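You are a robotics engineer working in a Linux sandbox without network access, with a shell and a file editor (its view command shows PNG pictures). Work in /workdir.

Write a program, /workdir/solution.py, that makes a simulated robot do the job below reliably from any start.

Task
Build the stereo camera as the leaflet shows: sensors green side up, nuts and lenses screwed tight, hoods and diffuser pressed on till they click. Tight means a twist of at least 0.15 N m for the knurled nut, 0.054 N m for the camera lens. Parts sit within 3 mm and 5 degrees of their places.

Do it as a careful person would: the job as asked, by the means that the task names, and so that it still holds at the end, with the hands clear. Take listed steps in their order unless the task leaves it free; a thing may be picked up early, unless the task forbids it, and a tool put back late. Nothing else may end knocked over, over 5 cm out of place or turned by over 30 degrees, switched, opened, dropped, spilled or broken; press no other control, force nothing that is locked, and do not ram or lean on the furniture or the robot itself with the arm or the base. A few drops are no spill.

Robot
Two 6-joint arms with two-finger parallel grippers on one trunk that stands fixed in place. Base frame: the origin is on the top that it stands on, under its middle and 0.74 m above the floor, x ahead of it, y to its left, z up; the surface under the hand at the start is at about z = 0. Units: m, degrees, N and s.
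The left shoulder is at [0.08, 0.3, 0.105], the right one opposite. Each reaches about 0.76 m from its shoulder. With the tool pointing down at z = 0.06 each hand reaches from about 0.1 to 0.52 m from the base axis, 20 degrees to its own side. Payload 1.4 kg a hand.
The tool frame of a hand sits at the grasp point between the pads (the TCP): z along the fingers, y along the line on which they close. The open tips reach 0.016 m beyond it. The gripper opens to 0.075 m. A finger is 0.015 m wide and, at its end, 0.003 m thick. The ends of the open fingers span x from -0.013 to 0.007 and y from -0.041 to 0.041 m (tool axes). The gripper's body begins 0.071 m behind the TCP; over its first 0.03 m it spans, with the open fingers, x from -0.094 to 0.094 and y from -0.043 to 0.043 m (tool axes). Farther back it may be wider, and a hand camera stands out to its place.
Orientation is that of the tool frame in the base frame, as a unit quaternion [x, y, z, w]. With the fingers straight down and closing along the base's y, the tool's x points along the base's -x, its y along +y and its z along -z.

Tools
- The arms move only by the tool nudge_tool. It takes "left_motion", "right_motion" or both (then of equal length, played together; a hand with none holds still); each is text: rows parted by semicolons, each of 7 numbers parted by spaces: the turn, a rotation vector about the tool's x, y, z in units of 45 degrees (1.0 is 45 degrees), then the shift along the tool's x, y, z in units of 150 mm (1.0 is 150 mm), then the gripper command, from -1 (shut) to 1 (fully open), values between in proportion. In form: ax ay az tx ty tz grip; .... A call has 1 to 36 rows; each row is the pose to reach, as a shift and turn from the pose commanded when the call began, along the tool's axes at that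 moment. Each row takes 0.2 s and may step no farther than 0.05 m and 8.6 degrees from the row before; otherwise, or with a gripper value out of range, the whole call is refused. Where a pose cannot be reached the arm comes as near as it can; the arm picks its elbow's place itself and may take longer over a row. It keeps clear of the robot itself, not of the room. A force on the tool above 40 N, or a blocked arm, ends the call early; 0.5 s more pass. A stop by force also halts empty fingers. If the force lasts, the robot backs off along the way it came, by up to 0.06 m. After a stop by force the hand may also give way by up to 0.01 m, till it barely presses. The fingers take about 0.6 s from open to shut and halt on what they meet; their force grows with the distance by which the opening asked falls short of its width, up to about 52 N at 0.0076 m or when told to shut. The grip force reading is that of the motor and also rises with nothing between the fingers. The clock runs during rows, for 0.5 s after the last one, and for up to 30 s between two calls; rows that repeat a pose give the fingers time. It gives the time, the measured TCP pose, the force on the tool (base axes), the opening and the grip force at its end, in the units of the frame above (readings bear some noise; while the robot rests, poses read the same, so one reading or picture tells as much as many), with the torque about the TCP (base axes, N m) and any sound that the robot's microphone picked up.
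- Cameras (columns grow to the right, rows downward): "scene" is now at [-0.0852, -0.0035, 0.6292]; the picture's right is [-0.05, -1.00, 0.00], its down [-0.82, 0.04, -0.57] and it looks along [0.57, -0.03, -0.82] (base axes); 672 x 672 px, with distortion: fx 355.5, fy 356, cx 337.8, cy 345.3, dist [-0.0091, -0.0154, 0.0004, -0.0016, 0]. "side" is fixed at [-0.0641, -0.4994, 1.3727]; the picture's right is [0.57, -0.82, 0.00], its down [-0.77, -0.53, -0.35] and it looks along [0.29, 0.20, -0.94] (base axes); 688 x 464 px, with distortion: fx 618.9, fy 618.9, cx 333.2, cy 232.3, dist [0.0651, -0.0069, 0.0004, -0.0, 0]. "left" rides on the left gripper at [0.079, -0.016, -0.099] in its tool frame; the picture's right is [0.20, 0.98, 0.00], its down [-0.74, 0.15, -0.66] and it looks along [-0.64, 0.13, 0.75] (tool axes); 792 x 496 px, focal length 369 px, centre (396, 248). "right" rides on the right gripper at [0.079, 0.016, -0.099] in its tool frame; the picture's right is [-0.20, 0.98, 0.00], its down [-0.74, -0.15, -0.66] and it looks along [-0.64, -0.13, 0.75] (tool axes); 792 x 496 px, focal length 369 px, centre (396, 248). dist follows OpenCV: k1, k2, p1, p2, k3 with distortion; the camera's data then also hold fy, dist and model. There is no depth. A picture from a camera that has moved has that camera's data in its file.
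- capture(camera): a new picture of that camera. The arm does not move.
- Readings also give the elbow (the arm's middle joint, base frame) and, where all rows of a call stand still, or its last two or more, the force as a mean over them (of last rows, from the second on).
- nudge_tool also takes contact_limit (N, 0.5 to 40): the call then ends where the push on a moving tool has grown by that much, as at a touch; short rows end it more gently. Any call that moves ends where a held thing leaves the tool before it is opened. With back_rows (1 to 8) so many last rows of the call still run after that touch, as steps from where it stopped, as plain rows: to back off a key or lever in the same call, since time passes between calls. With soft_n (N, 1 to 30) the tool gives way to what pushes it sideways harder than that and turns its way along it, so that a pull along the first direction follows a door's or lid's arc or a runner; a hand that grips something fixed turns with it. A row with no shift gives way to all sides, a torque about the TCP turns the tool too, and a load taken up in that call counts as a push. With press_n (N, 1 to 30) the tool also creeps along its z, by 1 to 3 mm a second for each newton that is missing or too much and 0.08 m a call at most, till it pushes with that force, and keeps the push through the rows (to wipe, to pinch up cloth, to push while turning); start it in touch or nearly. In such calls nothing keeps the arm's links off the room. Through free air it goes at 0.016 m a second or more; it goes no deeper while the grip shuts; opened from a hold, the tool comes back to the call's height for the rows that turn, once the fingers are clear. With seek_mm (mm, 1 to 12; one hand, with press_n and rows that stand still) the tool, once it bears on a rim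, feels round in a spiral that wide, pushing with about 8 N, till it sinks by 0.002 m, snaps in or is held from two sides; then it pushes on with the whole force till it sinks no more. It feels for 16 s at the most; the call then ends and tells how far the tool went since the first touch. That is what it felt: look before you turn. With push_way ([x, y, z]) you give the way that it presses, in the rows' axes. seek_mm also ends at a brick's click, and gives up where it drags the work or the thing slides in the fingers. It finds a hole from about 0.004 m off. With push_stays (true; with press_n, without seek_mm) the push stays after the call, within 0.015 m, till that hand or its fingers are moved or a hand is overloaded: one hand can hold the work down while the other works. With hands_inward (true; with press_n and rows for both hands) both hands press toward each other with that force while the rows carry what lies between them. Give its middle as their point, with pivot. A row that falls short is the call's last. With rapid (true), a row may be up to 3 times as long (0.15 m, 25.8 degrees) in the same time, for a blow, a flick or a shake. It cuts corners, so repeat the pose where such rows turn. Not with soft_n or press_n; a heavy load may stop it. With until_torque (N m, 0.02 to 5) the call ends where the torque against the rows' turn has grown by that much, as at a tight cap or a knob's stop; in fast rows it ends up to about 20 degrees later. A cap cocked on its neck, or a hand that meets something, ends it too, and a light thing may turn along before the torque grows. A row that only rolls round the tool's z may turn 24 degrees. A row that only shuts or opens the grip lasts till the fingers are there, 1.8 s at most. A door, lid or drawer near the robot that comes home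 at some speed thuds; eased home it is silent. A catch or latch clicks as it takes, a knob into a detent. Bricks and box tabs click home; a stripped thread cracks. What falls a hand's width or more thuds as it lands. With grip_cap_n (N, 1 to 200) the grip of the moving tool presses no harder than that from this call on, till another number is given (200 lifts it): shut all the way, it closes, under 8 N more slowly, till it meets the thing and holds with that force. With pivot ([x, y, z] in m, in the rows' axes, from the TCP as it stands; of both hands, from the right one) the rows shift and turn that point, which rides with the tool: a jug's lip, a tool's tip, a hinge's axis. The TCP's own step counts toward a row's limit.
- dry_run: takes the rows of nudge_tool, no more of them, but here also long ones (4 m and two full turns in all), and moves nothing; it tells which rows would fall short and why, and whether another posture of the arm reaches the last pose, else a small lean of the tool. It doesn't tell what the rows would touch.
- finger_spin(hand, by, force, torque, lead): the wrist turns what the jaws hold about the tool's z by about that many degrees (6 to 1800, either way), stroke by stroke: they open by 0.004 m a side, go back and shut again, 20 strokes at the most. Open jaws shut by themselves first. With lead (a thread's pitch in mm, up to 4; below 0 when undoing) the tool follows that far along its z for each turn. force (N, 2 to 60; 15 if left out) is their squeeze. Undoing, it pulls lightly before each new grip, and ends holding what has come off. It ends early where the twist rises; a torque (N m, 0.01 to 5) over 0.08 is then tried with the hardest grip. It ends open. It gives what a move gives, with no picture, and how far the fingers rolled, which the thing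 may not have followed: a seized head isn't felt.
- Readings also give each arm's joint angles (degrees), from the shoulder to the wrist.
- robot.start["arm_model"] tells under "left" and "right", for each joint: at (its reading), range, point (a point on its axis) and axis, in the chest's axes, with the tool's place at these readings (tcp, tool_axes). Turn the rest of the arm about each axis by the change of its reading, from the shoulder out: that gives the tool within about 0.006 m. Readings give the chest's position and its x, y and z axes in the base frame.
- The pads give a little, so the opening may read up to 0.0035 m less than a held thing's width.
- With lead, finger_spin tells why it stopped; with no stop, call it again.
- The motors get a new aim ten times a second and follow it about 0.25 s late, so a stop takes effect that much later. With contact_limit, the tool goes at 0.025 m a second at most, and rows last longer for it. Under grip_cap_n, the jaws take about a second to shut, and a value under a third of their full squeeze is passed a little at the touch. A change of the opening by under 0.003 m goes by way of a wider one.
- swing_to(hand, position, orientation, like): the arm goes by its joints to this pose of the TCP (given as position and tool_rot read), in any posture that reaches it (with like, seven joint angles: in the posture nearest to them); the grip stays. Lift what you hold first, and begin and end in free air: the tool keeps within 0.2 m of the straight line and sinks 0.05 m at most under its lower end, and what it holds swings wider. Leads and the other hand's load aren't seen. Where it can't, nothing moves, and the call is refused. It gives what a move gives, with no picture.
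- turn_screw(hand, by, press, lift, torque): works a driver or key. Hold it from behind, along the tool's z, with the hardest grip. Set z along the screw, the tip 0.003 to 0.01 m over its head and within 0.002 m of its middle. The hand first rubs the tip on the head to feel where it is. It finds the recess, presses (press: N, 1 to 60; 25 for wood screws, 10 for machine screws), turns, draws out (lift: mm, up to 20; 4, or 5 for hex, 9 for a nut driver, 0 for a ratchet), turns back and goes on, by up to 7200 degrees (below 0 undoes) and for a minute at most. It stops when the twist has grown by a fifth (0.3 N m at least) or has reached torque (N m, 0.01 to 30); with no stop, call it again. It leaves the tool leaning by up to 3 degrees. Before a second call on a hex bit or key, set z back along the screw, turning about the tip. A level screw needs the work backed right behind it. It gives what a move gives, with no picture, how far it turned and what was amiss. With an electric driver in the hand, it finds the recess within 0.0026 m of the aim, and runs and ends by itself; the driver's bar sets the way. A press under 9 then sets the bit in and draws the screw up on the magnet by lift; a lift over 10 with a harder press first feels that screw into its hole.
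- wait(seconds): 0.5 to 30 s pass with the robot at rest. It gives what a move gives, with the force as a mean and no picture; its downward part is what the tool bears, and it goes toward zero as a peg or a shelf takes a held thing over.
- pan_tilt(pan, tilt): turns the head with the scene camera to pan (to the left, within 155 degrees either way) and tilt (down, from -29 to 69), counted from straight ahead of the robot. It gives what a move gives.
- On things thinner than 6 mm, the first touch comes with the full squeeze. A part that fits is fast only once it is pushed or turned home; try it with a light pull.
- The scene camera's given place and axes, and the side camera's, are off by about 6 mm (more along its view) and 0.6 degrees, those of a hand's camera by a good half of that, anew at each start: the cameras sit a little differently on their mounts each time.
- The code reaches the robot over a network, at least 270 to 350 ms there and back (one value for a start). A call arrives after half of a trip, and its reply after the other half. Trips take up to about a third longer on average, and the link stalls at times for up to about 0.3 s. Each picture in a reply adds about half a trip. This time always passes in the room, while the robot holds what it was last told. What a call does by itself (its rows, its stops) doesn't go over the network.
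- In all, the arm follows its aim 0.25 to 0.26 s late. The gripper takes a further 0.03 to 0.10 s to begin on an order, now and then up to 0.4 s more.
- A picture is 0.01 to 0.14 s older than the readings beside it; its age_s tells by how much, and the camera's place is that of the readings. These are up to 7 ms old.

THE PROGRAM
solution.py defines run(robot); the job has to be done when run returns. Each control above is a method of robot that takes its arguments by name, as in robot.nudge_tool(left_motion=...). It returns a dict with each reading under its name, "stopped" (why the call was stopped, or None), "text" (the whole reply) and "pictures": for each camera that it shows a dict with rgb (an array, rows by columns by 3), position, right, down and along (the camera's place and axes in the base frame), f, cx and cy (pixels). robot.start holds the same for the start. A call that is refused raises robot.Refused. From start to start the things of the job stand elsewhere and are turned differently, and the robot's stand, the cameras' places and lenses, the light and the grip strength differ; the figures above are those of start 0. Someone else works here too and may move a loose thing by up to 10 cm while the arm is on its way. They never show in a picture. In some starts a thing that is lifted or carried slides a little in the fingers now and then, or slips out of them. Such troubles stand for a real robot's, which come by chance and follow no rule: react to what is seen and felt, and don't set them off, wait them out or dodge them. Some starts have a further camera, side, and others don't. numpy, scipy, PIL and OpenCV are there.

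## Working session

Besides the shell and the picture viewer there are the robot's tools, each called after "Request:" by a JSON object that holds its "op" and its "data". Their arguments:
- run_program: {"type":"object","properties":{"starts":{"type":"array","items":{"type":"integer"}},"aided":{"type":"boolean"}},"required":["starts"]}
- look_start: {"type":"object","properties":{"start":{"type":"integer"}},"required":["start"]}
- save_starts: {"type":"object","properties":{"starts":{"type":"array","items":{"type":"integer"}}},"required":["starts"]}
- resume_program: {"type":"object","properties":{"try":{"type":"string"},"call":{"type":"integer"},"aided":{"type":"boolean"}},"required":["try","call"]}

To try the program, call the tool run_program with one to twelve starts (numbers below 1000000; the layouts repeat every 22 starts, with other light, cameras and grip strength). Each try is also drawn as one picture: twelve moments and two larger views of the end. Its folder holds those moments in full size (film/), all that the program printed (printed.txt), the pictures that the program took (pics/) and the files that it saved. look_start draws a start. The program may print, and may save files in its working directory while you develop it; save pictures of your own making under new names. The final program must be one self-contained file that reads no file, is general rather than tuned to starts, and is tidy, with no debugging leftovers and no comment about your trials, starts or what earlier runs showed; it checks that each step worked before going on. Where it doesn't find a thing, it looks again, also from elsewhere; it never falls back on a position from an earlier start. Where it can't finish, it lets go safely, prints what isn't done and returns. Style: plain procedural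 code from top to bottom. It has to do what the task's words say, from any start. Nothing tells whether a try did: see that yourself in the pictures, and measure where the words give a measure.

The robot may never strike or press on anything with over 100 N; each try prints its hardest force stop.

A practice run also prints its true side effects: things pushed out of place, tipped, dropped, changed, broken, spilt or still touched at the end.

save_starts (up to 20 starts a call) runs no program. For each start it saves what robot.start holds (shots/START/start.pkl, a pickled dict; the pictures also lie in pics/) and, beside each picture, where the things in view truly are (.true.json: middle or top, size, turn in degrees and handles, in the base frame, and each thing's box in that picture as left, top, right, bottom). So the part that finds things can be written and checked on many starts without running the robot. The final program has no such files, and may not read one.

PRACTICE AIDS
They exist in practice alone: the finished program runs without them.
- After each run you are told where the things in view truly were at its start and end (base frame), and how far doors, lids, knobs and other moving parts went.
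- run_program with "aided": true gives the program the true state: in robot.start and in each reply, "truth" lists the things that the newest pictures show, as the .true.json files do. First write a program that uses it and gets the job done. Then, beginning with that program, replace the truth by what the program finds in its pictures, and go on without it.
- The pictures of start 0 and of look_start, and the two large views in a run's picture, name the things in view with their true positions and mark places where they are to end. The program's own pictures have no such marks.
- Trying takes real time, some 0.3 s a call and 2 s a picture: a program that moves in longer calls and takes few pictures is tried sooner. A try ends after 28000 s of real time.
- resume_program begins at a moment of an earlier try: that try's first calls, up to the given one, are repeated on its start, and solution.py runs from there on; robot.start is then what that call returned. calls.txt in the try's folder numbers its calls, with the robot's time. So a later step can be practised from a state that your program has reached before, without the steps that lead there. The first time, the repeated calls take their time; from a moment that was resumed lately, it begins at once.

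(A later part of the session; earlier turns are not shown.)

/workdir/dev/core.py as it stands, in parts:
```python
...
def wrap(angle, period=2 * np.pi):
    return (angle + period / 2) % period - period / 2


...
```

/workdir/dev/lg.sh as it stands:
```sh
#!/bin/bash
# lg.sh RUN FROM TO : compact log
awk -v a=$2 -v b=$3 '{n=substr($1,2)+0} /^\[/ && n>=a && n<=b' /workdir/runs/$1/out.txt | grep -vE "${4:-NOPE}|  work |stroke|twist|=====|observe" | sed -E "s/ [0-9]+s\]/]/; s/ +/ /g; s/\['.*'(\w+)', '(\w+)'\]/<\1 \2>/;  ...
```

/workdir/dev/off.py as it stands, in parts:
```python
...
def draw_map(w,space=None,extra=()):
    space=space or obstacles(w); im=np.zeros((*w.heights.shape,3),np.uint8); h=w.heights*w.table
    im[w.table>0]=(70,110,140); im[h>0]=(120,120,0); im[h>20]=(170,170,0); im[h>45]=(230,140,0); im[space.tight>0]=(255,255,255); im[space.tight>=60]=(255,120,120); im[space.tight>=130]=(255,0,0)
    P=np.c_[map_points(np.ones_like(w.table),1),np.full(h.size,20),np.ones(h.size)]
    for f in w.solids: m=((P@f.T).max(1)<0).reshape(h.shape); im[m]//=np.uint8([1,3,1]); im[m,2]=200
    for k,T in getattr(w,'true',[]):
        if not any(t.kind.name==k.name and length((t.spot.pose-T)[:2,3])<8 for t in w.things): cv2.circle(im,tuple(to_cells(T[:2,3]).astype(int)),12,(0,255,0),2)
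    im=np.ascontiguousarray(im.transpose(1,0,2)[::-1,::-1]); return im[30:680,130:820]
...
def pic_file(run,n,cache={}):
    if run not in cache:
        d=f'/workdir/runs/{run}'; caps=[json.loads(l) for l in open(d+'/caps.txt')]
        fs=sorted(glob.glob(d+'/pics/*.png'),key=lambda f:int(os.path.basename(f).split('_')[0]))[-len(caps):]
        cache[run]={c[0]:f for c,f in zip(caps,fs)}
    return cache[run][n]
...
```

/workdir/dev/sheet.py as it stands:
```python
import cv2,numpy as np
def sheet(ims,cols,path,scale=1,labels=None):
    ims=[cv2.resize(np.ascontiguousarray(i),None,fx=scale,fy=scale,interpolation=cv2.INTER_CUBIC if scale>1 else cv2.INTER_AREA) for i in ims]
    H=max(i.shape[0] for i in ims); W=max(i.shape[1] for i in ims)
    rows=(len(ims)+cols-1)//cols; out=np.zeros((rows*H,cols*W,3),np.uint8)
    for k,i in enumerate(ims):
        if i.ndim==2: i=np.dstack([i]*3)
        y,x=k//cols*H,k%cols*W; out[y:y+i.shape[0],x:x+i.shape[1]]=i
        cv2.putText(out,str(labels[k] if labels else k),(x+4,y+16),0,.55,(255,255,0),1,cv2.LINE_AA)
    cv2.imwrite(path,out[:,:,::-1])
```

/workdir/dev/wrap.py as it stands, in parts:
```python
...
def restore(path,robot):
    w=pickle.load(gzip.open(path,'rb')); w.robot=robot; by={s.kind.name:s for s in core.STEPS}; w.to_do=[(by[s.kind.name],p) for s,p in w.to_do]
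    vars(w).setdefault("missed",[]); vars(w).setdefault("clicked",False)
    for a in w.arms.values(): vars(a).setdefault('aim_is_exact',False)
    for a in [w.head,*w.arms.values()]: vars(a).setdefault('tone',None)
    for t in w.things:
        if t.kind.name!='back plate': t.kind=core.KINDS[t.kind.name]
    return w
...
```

View /workdir/runs/037_start105/film.png

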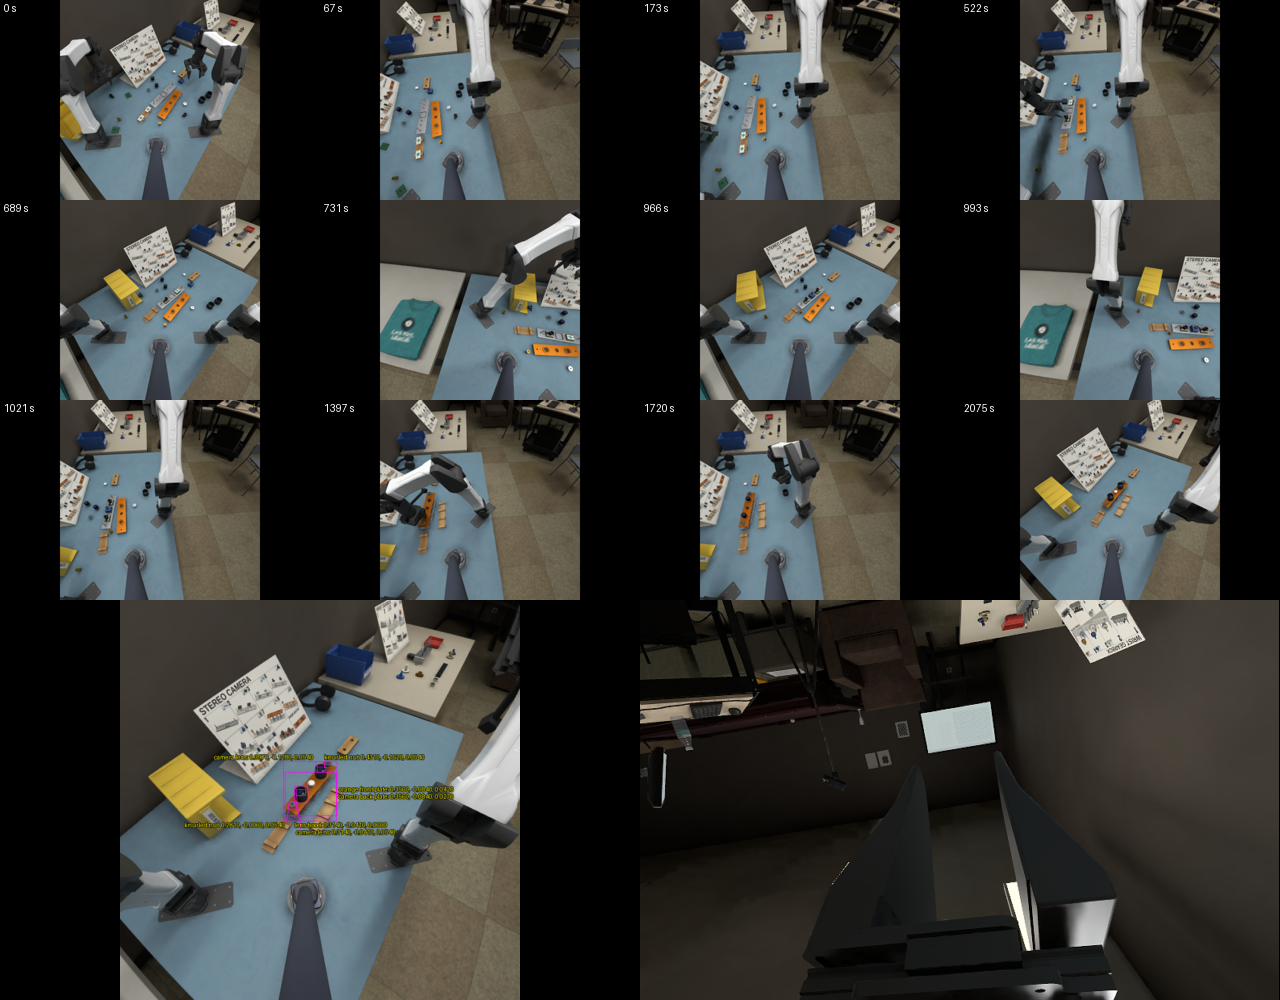

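```bash
cd /workdir/runs; ls 037_start105 | tr '\n' ' '; sed -n '388,394p' 037_start105/calls.txt | cut -c1-200; ../dev/lg.sh 037_start105 386 420 'lower' | head; cd ../dev; python - <<'E'
from off import *
ims=[draw_map(wrap.restore(f'/workdir/runs/037_start105/w{n}.pkl.gz',None)) for n in (336,393)]
caps=[json.loads(l) for l in open('/workdir/runs/037_start105/caps.txt')]
print([(c[0],c[1]) for c in caps if 336<c[0]<402])
hv=[c[0] for c in caps if 351<c[0]<402 and c[1]=='scene']
ims2=[cv2.resize(cv2.imread(pic_file('037_start105',n))[:,:,::-1],(345,345)) for n in hv[:2]+hv[3:5]]
cv2.imwrite('../view/c.png',np.vstack([np.hstack(ims)[:520,:,::-1],np.hstack(ims2)[:,:,::-1]]))
E
```

```text
calls.txt caps.txt film film.png fits.pkl out.txt pics printed.txt solution.py w1010.pkl.gz w1030.pkl.gz w1038.pkl.gz w1065.pkl.gz w109.pkl.gz w1187.pkl.gz w163.pkl.gz w182.pkl.gz w190.pkl.gz w214.pkl.gz w242.pkl.gz w282.pkl.gz w299.pkl.gz w307.pkl.gz w317.pkl.gz w336.pkl.gz w344.pkl.gz w351.pkl.gz w360.pkl.gz w393.pkl.gz w402.pkl.gz w495.pkl.gz w512.pkl.gz w520.pkl.gz w527.pkl.gz w545.pkl.gz w552.pkl.gz w557.pkl.gz w566.pkl.gz w568.pkl.gz w577.pkl.gz w579.pkl.gz w588.pkl.gz w619.pkl.gz w651.pkl.gz w710.pkl.gz w729.pkl.gz w737.pkl.gz w76.pkl.gz w773.pkl.gz w805.pkl.gz w838.pkl.gz w891.pkl.gz w922.pkl.gz w981.pkl.gz 388 668.8 s dry_run
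389 673.6 s nudge_tool
390 674.0 s capture
391 675.9 s nudge_tool
392 676.2 s dry_run
393 680.4 s nudge_tool
394 681.5 s swing_to
[390] gone lens holder (352.7 167.5 8.9) tilt 89 0.87
[390] holds False 0.00 (352.7 167.5 8.9) tilt 89
[390] stray lens holder None T(346 173 10)y-146t90 T(313 -42 32)y134t0
[390] search lens holder
[393] MOVED lens holder (361 147 10) tilt 90 from (346 173 10)
[393] !! nudge_tool stopped in row 13 (left hand): the force on the tool passed its limit at 42 N (the readings are from after the {}
[393] SETBACK the arm was stopped on its way <look_at travel>
[402] round nut90:5 nut86:3 lens76:5 diff80@586,-200 proj73:5 spac88:2 hood78@274,-343 spac87:3 plat87:4 plat86:3 hood40@302,-371 lens64:5 hood65:5 nu
[402] search lens holder
[412] round nut90:4 nut86:3 lens76:5 diff80@586,-200 proj73:5 spac88:2 hood78@274,-343 spac87:3 plat87:4 plat86:3 hood40@302,-371 lens65:5 hood65:5 nu
[(341, 'left'), (344, 'left'), (347, 'left'), (351, 'left'), (356, 'scene'), (358, 'scene'), (360, 'scene'), (363, 'left'), (367, 'left'), (370, 'left'), (373, 'left'), (376, 'left'), (382, 'right'), (385, 'right'), (390, 'left'), (398, 'scene'), (400, 'scene')]
```

View /workdir/view/c.png

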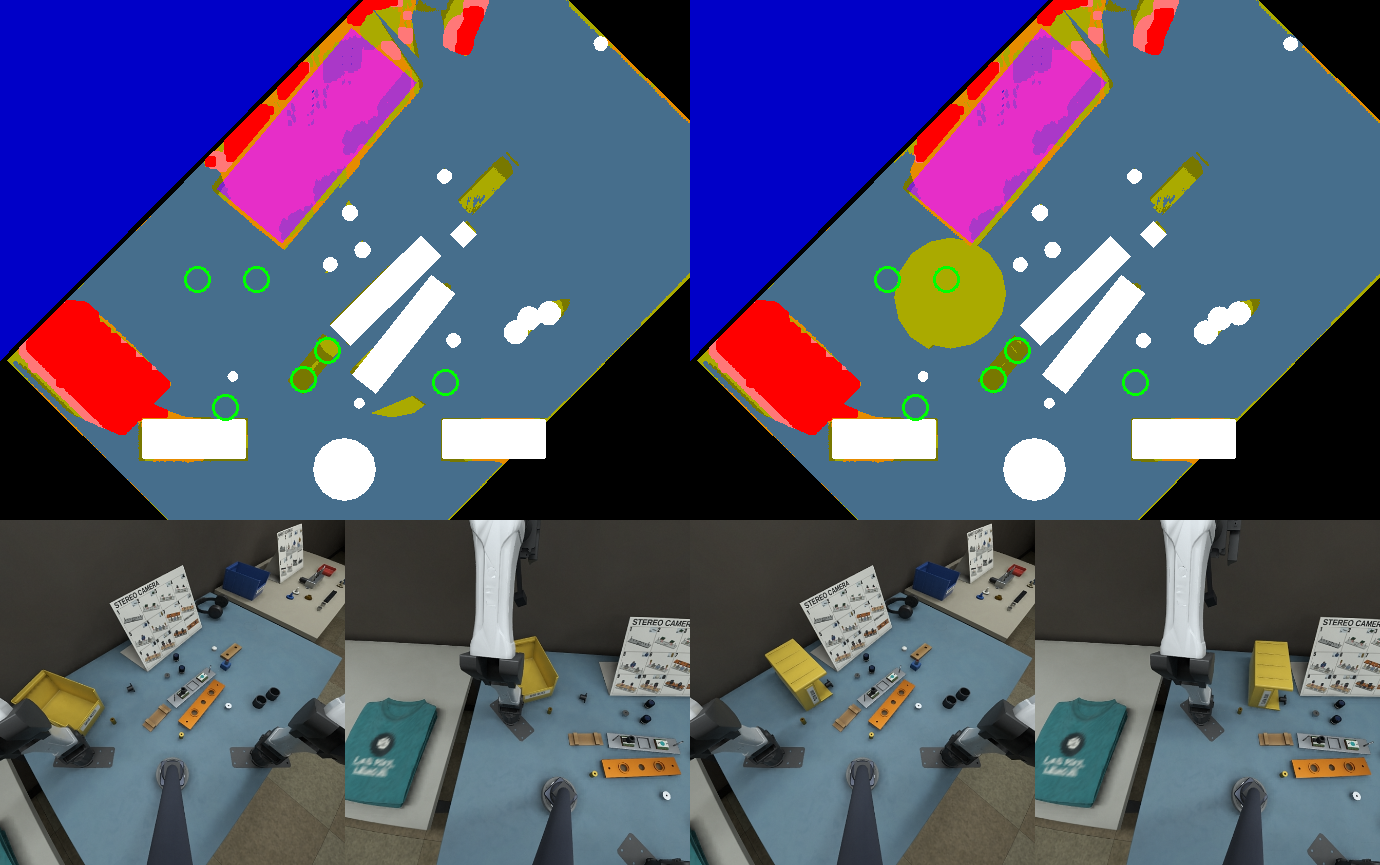

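```bash
cd /workdir; ls; wc -l src/*; ls dev; ls runs | tail -30
```

```text
dev
pics
runs
shots
solution.py
src
src_025
src_032
start0
view
   207 src/a_base.py
   109 src/b_parts.py
   206 src/c_edges.py
   110 src/d_motion.py
   135 src/e_views.py
   247 src/f_detect.py
   242 src/g_space.py
   253 src/h_survey.py
   184 src/hb_stray.py
   195 src/i_plan.py
   125 src/j_handle.py
   306 src/l_build.py
  2319 total
__pycache__
ba0.pkl
ba0.py
ba1.pkl
build.py
core.py
drops.py
dv.py
e1.pkl
e1.py
e2.py
e3.py
e4.py
e5.py
ed.py
fit0.py
gm.py
ims.pkl
kin.py
lg.sh
lib0.py
mat.pkl
mat.py
montage.py
off.py
sh.py
sheet.py
sm.sh
stub.py
sv.py
t_a.py
t_all.py
t_body.py
t_det.py
t_f.py
t_leaf.py
t_lens.py
t_m.py
t_map.py
t_p.py
t_pin.py
t_pl.py
t_plan.py
t_prof.py
t_q.py
t_q2.py
t_ref.py
t_s.py
t_s2.py
t_stat.py
t_tail.py
t_tail2.py
t_tail3.py
t_tail4.py
t_tone.py
t_v.py
t_wall.py
t_wrapcheck.py
t_z.py
tm.py
truth.py
wrap.py
x1.py
x10.py
x11.py
x12.py
x2.py
x3.py
x4.py
x5.py
x6.py
x7.py
x8.py
x9.py
030_start22
031_start23
032_start22
032_start23
032_start27
032_start34
033_start100
033_start101
033_start102
033_start103
033_start104
033_start105
033_start106
033_start107
033_start108
033_start109
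033_start110
033_start111
037_start100
037_start101
037_start102
037_start103
037_start104
037_start105
037_start106
037_start107
037_start108
037_start109
037_start110
037_start111
```

```bash
cd /workdir/src; cat a_base.py b_parts.py d_motion.py
```

```text
"""Builds the stereo camera from its loose parts with two arms.

Lengths are in mm and angles in radians, except where the robot is spoken to.
Poses are 4 x 4 matrices. A part's frame has its origin in the middle of its
underside, z up and x along its long side.
"""
import itertools
import math
import re
from contextlib import suppress
from types import SimpleNamespace as Record

import cv2
import numpy as np
from scipy.spatial.transform import Rotation

DEG = np.pi / 180
UP = np.array([0.0, 0, 1])


class Setback(Exception):
    """Something did not go as planned, and the step has to be tried again."""


class NoWay(Setback):
    """The arm cannot get where it was meant to go."""


# ---------------------------------------------------------------- poses

def pose(x=0.0, y=0.0, z=0.0, yaw=0.0):
    c, s = np.cos(yaw), np.sin(yaw)
    return np.array([[c, -s, 0, x], [s, c, 0, y], [0, 0, 1, z], [0, 0, 0, 1.0]])


def frame(rotation, position):
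    T = np.eye(4)
    T[:3, :3], T[:3, 3] = rotation, position
    return T


def inverse(T):
    return frame(T[:3, :3].T, -T[:3, :3].T @ T[:3, 3])


def turn(vector):
    return cv2.Rodrigues(np.array(vector, float))[0]


def about(axis, angle):
    """The rotation about the x, y or z axis (0, 1, 2)."""
    R, i, j = np.eye(3), (axis + 1) % 3, (axis + 2) % 3
    R[i, i] = R[j, j] = math.cos(angle)
    R[j, i] = math.sin(angle)
    R[i, j] = -R[j, i]
    return R


def twist(v):
    """The pose for a shift v[:3] and a rotation vector v[3:]."""
    return frame(turn(v[3:]), v[:3])


def untwist(T):
    return np.r_[T[:3, 3], Rotation.from_matrix(T[:3, :3]).as_rotvec()]


def apply(T, points):
    return np.asarray(points, float) @ T[:3, :3].T + T[:3, 3]


def yaw_of(T):
    return np.arctan2(T[1, 0], T[0, 0])


def wrap(angle, period=2 * np.pi):
    return (angle + period / 2) % period - period / 2


def length(v):
    return np.linalg.norm(v, axis=-1)


def apart(A, B):
    """Distance and angle between two poses."""
    cosine = (np.sum(A[:3, :3] * B[:3, :3]) - 1) / 2
    return length(A[:3, 3] - B[:3, 3]), np.arccos(np.clip(cosine, -1, 1))


def raised(T, height):
    return pose(z=height) @ T


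# ---------------------------------------------------------------- the arms

SIDE = {"left": 1, "right": -1}
DOWN = np.diag([-1.0, 1, -1, 1])
UPPER_ARM, FOREARM, WRIST_DROP = 264.0, np.array([245.0, 0, 60]), 74.0
WRIST_TO_TCP = np.array([44.0, 0, 166.3])
JOINT_RANGE = DEG * np.array([[-145, -85, -64, -176, -86, -116], [145, 115, 83, -3, 86, 116]])
TIP = 15.5  # the fingertips, beyond the TCP
ARM_ERROR = np.r_[np.full(6, 2 * DEG), np.full(4, 0.4 * DEG), 5, 5, 4, np.full(3, 0.6 * DEG)]


def arm_base(hand):
    return np.array([60.0, 300.0 * SIDE[hand], 105.0])


def chain(hand, q):
    """The tool's pose, and a point on and the direction of each joint's axis."""
    yawed = about(2, q[0])
    upper, fore, wrist = (yawed @ about(1, a) for a in np.cumsum(q[1:4]))
    rolled = wrist @ about(0, q[4])
    tool = rolled @ about(2, q[5]) @ DOWN[:3, :3]
    points = np.cumsum([arm_base(hand), 20 * yawed[:, 0], UPPER_ARM * upper[:, 2],
                        fore @ FOREARM, -WRIST_DROP * wrist[:, 2], (0, 0, 0)], axis=0)
    axes = np.array([(0, 0, 1), *[yawed[:, 1]] * 3, wrist[:, 0], rolled[:, 2]])
    return frame(tool, points[5] + tool @ WRIST_TO_TCP), points, axes


def joints_for(hand, T):
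    """Joint angles that put the tool at T; where the arm is too short, the elbow's is out of its range."""
    d = T[:3, 3] - T[:3, :3] @ WRIST_TO_TCP - arm_base(hand)
    yaw = np.arctan2(d[1], d[0])
    M = about(2, -yaw) @ T[:3, :3] @ DOWN[:3, :3]
    pitch = np.arctan2(M[0, 2], M[2, 2])
    x = np.hypot(d[0], d[1]) - 20 + WRIST_DROP * np.sin(pitch)
    z = d[2] + WRIST_DROP * np.cos(pitch)
    span = np.hypot(x, z)
    cosine = (UPPER_ARM ** 2 + span ** 2 - FOREARM @ FOREARM) / (2 * UPPER_ARM * span)
    upper = np.arctan2(x, z) - np.arccos(min(cosine, 1))
    fore = np.arctan2(FOREARM[2], FOREARM[0]) - np.arctan2(z - UPPER_ARM * np.cos(upper),
                                                           x - UPPER_ARM * np.sin(upper))
    return np.array([yaw, upper, fore - upper, pitch - fore,
                     -np.arcsin(np.clip(M[1, 2], -1, 1)), np.arctan2(M[1, 0], M[1, 1])])


def slack(q):
    """How far the nearest joint is from the end of its range."""
    return np.minimum(q - JOINT_RANGE[0], JOINT_RANGE[1] - q).min()


def gravity_load(hand, q):
    """Torque of the arm's weight (N m) on the four joints that bear it."""
    T, points, axes = chain(hand, q)
    middles = np.array([*(points[1:4] + points[2:5]) / 2, points[4],
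                        points[4] + T[:3, :3] @ (10, 0, 70)])
    weights = np.triu(np.tile([1.3, 1.0, 0.45, 0.35, 0.7], (4, 1))) * 0.00981
    levers = weights @ middles - weights.sum(1)[:, None] * points[1:5]
    return axes[1:5, 1] * levers[:, 0] - axes[1:5, 0] * levers[:, 1]


def true_chain(arm, q, load):
    """chain() with the arm's errors: joint offsets, sag under load and its base's place."""
    T, points, axes = chain(arm.hand, q + arm.error[:6] + np.r_[0, arm.error[6:10] * load, 0])
    home = pose(*arm_base(arm.hand))
    base = home @ twist(arm.error[10:]) @ inverse(home)
    return base @ T, apply(base, points), axes @ base[:3, :3].T


def true_pose(arm, reading):
    q = joints_for(arm.hand, reading)
    return true_chain(arm, q, gravity_load(arm.hand, q))[0]


def reading_for(arm, T):
    """What the tool reads when it truly is at T."""
    reading = T
    for _ in range(3):
        if joints_for(arm.hand, reading)[2] < -75 * DEG:
            break
        reading = reading @ inverse(true_pose(arm, reading)) @ T
    return reading


def joints_at(arm, T):
    """What the joints read when the tool truly is at T."""
    return joints_for(arm.hand, reading_for(arm, T))


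def tool_down(x, y, z, yaw, pitch=0.0):
    """Fingers down, leaning forward by pitch; at yaw 0 the hand's camera looks along +x."""
    return pose(x, y, z, yaw) @ twist((0, 0, 0, 0, -pitch, 0)) @ DOWN


def beads(a, b, count, radius):
    return np.c_[np.linspace(a, b, count), np.full(count, radius)]


def arm_balls(hand, q):
    """Balls (x, y, z, radius) round an arm's links, from its foot to its hand's motor."""
    T, points, axes = chain(hand, q)
    forearm = about(2, q[0]) @ about(1, q[1] + q[2])
    return np.vstack([beads(arm_base(hand) - (0, 0, 70), points[1], 2, 48), beads(points[1], points[2], 7, 45)[1:],
                      beads(points[2] + 60 * forearm[:, 2], points[3], 7, 42),
                      beads(points[4] + 45 * axes[4], points[4], 2, 38), (*apply(T, (-44, 0, -120)), 35)])


def robot_balls(hand, q, opening=75):
    """Balls round an arm and its hand."""
    finger = (-70, 0, -70, 38), (-20, 0, -65, 38), (-12, 5, -25, 27), (0, 0, 2, 16)
    balls = np.array([(86, 0, -106, 30), (35, 0, -115, 22)]
                     + [(x, side * (opening / 2 + y), z, r) for side in (-1, 1) for x, y, z, r in finger])
    return np.vstack([arm_balls(hand, q), np.c_[apply(chain(hand, q)[0], balls[:, :3]), balls[:, 3]]])


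MAST = np.vstack([(0, 0, 10, 56), (0, 0, 45, 45), beads((-10, 0, 75), (-150, 0, 540), 20, 27)])


# ---------------------------------------------------------------- the parts

# Colours, as ranges of brightness, redness and greenness (logarithms, against the table's).
ANY = None
COLOURS = {
    "table": [(-0.6, 0.35, -0.06, 0.07, -0.03, 0.03)],
    "steel": [(-0.9, 1.3, 0.17, 0.42, -0.1, 0.0)],
    "mirror": [(-0.9, -0.25, -0.05, 0.3, -0.07, 0.02)],
    "dark": [(-3, -0.8, -0.2, 0.35, -0.14, 0.05), (-0.8, -0.4, 0.12, 0.3, -0.1, 0.0)],
    "hole": [(-3, 0.1, -0.2, 0.6, -0.2, 0.1)],
    "white": [(0.25, 1.3, 0.25, 0.5, -0.07, 0.01)],
    "pale": [(-0.3, 1.3, 0.25, 0.5, -0.07, 0.01)],
    "shade": [(-0.5, 0.7, 0.15, 0.5, -0.07, 0.01)],
    "paper": [(0.1, 0.9, 0.28, 0.45, -0.07, 0.0)],
    "green": [(-1.1, 0.3, -0.25, 0.5, 0.1, 0.7)],
    "teal": [(-1.0, 0.3, -0.85, -0.1, 0.15, 0.55), (0.5, 1.0, 0.0, 0.4, -0.07, 0.2)],
    "blue": [(-1.3, 0.1, -0.8, -0.25, -0.11, 0.02)],
    "glass": [(-1.4, -0.3, -0.6, -0.12, -0.2, -0.07)],
    "brass": [(-1.3, 0.8, 0.45, 1.9, 0.08, 0.45)],
    "gleam": [(-1.3, 0.8, 0.45, 1.9, 0.08, 0.45), (0.3, 1.3, 0.2, 0.9, -0.07, 0.2)],
    "orange": [(-1.0, 0.3, 1.35, 2.4, 0.0, 0.35)],
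    "wood": [(-1.2, 0.4, 0.5, 1.3, -0.05, 0.1)],
    "wall": [(-1.1, -0.65, 0.36, 0.52, -0.07, -0.01)],
}


def box(x, y, z0, z1, half_x, half_y, top, side=None):
    return Record(kind="box", x=x, y=y, z0=z0, z1=z1, a=half_x, b=half_y, top=top, side=side or top)


def rod(x, y, z0, z1, radius, top, side=None):
    return Record(kind="rod", x=x, y=y, z0=z0, z1=z1, a=radius, b=radius, top=top, side=side or top)


def disc(x, z, radius, colour):
    return rod(x, 0, z, z, radius, colour)


def square(z, half, colour):
    return box(0, 0, z, z, half, half, colour)


def kind_of(name, colour, shape, rest=0.0, period=None):
    """rest is the height at which such a part lies ready, period the turn that maps it onto itself."""
    return Record(name=name, colour=colour, shape=shape, rest=rest, period=period,
                  height=max(e.z1 for e in shape), width=2 * max(e.b for e in shape),
                  radius=max(np.hypot(e.a, e.b) if e.kind == "box" else e.a for e in shape))


KINDS = {k.name: k for k in [
    kind_of("back plate", "steel",
            [box(0, 0, 1, 7.4, 125.3, 27.1, "steel"), square(10.2, 17.4, "steel"), square(12.8, 19, "steel"),
             *[rod(x, 0, 8, 28, 1.4, "steel") for x in (-75, -45, 45, 75)],
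             *[rod(x, 0, 8, 54, 2.4, "steel") for x in (-108, 108)]], period=np.pi),
    kind_of("sensor board", "green",
            [box(0, 0, 0.4, 7.6, 19.9, 17.9, "green", ANY), box(0, 0, 8, 8, 5.5, 4.5, ANY),
             disc(-15, 7.7, 1.9, ANY), disc(15, 7.7, 1.9, ANY)], period=np.pi),
    kind_of("light filter", "pale",
            [box(0, 0, 0.3, 3.6, 20, 12, "pale", ANY), disc(0, 4, 7.9, "teal"),
             disc(-15, 3.8, 1.9, ANY), disc(15, 3.8, 1.9, ANY)], rest=14, period=np.pi),
    kind_of("lens holder", "dark",
            [box(0, 0, 0.3, 3.6, 19.9, 6.9, "dark"), disc(-15, 3.7, 2, "dark"), disc(15, 3.7, 2, "dark"),
             rod(0, 0, 0, 23.9, 10.45, "dark"), disc(0, 24, 6.2, "dark")], period=np.pi),
    kind_of("projector", "blue",
            [box(0, 0, 0.7, 25.9, 17, 17, "blue"), rod(0, 0, 25.9, 44.9, 8.9, ANY),
             disc(0, 46, 7.95, ANY), disc(0, 46, 5, ANY)], period=np.pi / 2),
    kind_of("spacer", "brass", [rod(0, 0, 0, 29, 7.9, "gleam", "brass"), disc(0, 29, 2.8, ANY)]),
    kind_of("front plate", "orange",
            [box(0, 0, 0.1, 4.9, 125.8, 27.8, "orange"), disc(0, 5, 9.9, ANY),
             *[e for s in (-1, 1) for e in (disc(108 * s, 5, 3, ANY), rod(60 * s, 0, 5, 9, 17.95, "orange"),
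                                            disc(60 * s, 9.1, 15.3, ANY))]], rest=14, period=np.pi),
    kind_of("nut", "steel", [rod(0, 0, 5.1, 15, 12, "steel", "mirror"), disc(0, 15, 2.65, "hole")]),
    kind_of("lens", "dark", [rod(0, 0, 13.8, 32.7, 13.5, "dark"), rod(0, 0, 10.3, 13.8, 13.7, ANY),
                             rod(0, 0, 6, 10.3, 13.4, "dark"), rod(0, 0, 0, 6, 5.8, ANY), disc(0, 33, 10.1, "glass")]),
    kind_of("hood", "dark", [rod(0, 0, 0.2, 36, 21.45, "dark"), disc(0, 36, 18, ANY)]),
    kind_of("diffuser", "pale", [rod(0, 0, 0, 12.2, 12.1, "white", "shade")]),
]}


def step_of(name, places, home, entry, tip, holds, fix=None, stop=0.0, tight=None, squeeze=None):
    """A step of the leaflet.

    places: along the back plate; home, entry: the height of the part's underside when it is home and when
    it first meets the work; tip: the fingertips' height on the part; holds: (yaw, width); stop: how far above
    home it stops by itself; tight: N m as read at the wrist; squeeze: N while it is turned.
    """
    return Record(kind=KINDS[name], places=places, home=home, lift=entry - home, tip=tip, holds=holds,
                  fix=fix, stop=stop, tight=tight, squeeze=squeeze)


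STEPS = [
    step_of("sensor board", (-60, 60), 8, 28, 1.5, [(0, 36), (90, 40)]),
    step_of("light filter", (-60, 60), 16, 28, 0.8, [(0, 24), (90, 40)]),
    step_of("lens holder", (-60, 60), 20, 28, 10, [(0, 21), (45, 21), (90, 21), (135, 21)]),
    step_of("projector", (0,), 8, 12, 12, [(0, 34)]),
    step_of("spacer", (-108, 108), 8, 54, 12, [(0, 16)]),
    step_of("front plate", (0,), 37, 54, -3, [(0, 55.6)]),
    step_of("nut", (-108, 108), 42, 54, 6, [(0, 24)], "screw", stop=5.6, tight=0.26, squeeze=40),
    step_of("lens", (-60, 60), 37.7, 44, 17, [(0, 28)], "screw", stop=3.2, tight=0.15, squeeze=25),
    step_of("hood", (-60, 60), 42, 71, 14, [(0, 42.8)], "click", stop=2),
    step_of("diffuser", (0,), 46, 54, 3, [(0, 24.2)], "click", stop=2),
]
ARM_FEET = [box(60, y, 0, 8, 37, 101, ANY) for y in (-300, 300)]


def shifted(shape, x, z):
    return [Record(**{**vars(e), "x": e.x + x, "z0": e.z0 + z, "z1": e.z1 + z}) for e in shape]


# ---------------------------------------------------------------- moving

def note(world, reply):
    """Keeps the readings of a reply."""
    for hand, arm in world.arms.items():
        arm.reading = frame(Rotation.from_quat(reply[hand + "_tool_rot"]).as_matrix(),
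                            1000 * np.array(reply[hand + "_position"]))
        arm.joints = list(reply[hand + "_joint angles"])
        arm.opening = 1000 * reply[hand + "_opening"]
        arm.force = np.array(reply[hand + "_ft_force"])
        arm.torque = np.array(reply[hand + "_wrist_torque"])
    if "snap" in str(reply.get("heard")):
        world.clicked = any(step.fix == "click" for step, _ in world.to_do[:1])
    return reply


def tool_pose(arm):
    return true_pose(arm, arm.reading)


def straight(A, B, step=40.0, angle=7.5 * DEG):
    """Poses on the straight way from A to B, without A."""
    distance, turned = apart(A, B)
    count = max(1, int(np.ceil(max(distance / step, turned / angle))))
    rotation = untwist(inverse(A) @ B)[3:]
    return [frame(A[:3, :3] @ turn(rotation * t), A[:3, 3] + t * (B[:3, 3] - A[:3, 3]))
            for t in np.arange(1, count + 1) / count]


def motion(arm, commands):
    """The robot's rows for commanded poses."""
    rows, last = [], np.zeros(3)
    for T in commands:
        shift, rotation = np.split(untwist(inverse(arm.command) @ T), 2)
        last = rotation if length(rotation - last) < np.pi else rotation * (1 - 2 * np.pi / length(rotation))
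        rows.append(" ".join(f"{v:.6f}" for v in (*last / (45 * DEG), *shift / 150, arm.grip)))
    return {arm.hand + "_motion": "; ".join(rows)}


def admits(world, arm, commands):
    """How many of these poses the robot says that it can pass without meeting itself."""
    some = np.unique(np.linspace(len(commands) - 1, 0, 36).round().astype(int))
    text = world.robot.dry_run(**motion(arm, [commands[k] for k in some]))["text"]
    meeting = re.search(r"row (\d+): the arm would meet", text)
    return some[int(meeting[1]) - 1] if meeting else len(commands)


def play(world, arm, commands, opening=None, step=40.0, **options):
    """Moves the tool through commanded poses, by at most step a row. False if it was stopped."""
    if opening is not None:
        arm.grip = np.clip(opening / 37.5 - 1, -1, 1)
    angle = (22 if options.get("rapid") else 8) * DEG
    poses = [T for A, B in zip([arm.command, *commands], commands) for T in straight(A, B, step, angle)]
    for first in range(0, len(poses), 36):
        reply = note(world, world.robot.nudge_tool(**motion(arm, poses[first:first + 36]), **options))
        stopped = bool(reply["stopped"]) or any("out of reach" in key for key in reply)
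        arm.command = poses[first:first + 36][-1]
        if stopped:
            for either in world.arms.values():
                either.command, either.aim_is_exact = either.reading, False
        if arm.load and (arm.opening < arm.load.width - 6 or "left the tool" in str(reply["stopped"])):
            world.lost, arm.load = Record(kind=arm.load.kind, pose=tool_pose(arm) @ arm.load.pose), None
            play(world, arm, [arm.command] * 3)
            raise Setback("the part left the fingers")
        if stopped:
            return False
    return True


def follow(world, arm, poses, **options):
    """Moves the tool through true poses."""
    if not play(world, arm, [reading_for(arm, T) for T in poses], **options):
        raise Setback("the arm was stopped on its way")


def settle(world, arm, goal, within=0.6, tries=3):
    """Shakes off the joints' friction till the fingertips stand over where they do at the goal."""
    command, wanted = arm.command, reading_for(arm, goal)
    for attempt in range(tries):
        if length((apply(arm.reading, (0, 0, TIP)) - apply(wanted, (0, 0, TIP)))[:2]) < within:
            break
        lack = untwist(inverse(arm.reading) @ wanted) * (1 + 0.4 * attempt)
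        play(world, arm, [command @ twist(lack)] * 2 + [command])


def set_opening(world, arm, opening, **options):
    play(world, arm, [arm.command], opening, **options)


def take_aim(world, arm, T):
    """Makes T, which lies close by, the commanded pose. After a stop, readings tell that pose only roughly."""
    arm.command, arm.aim_is_exact = T, True
    note(world, world.robot.swing_to(hand=arm.hand, position=list(T[:3, 3] / 1000), like=arm.joints,
                                     orientation=list(Rotation.from_matrix(T[:3, :3]).as_quat())))


def leaned(hand, T, angle):
    """T leaned forward about the TCP, away from the arm's base."""
    out = (T[:3, 3] - T[:3, :3] @ WRIST_TO_TCP - arm_base(hand))[:2]
    return frame(turn(angle * np.r_[out[1], -out[0], 0] / length(out)) @ T[:3, :3], T[:3, 3])


def within_reach(arm, T):
    """T, leaned forward as little as lets the arm get there; None if that does not help."""
    for angle in np.arange(0, 36, 3) * DEG:
        if slack(joints_at(arm, leaned(arm.hand, T, angle))) > 0:
            return leaned(arm.hand, T, angle)
    return None
```

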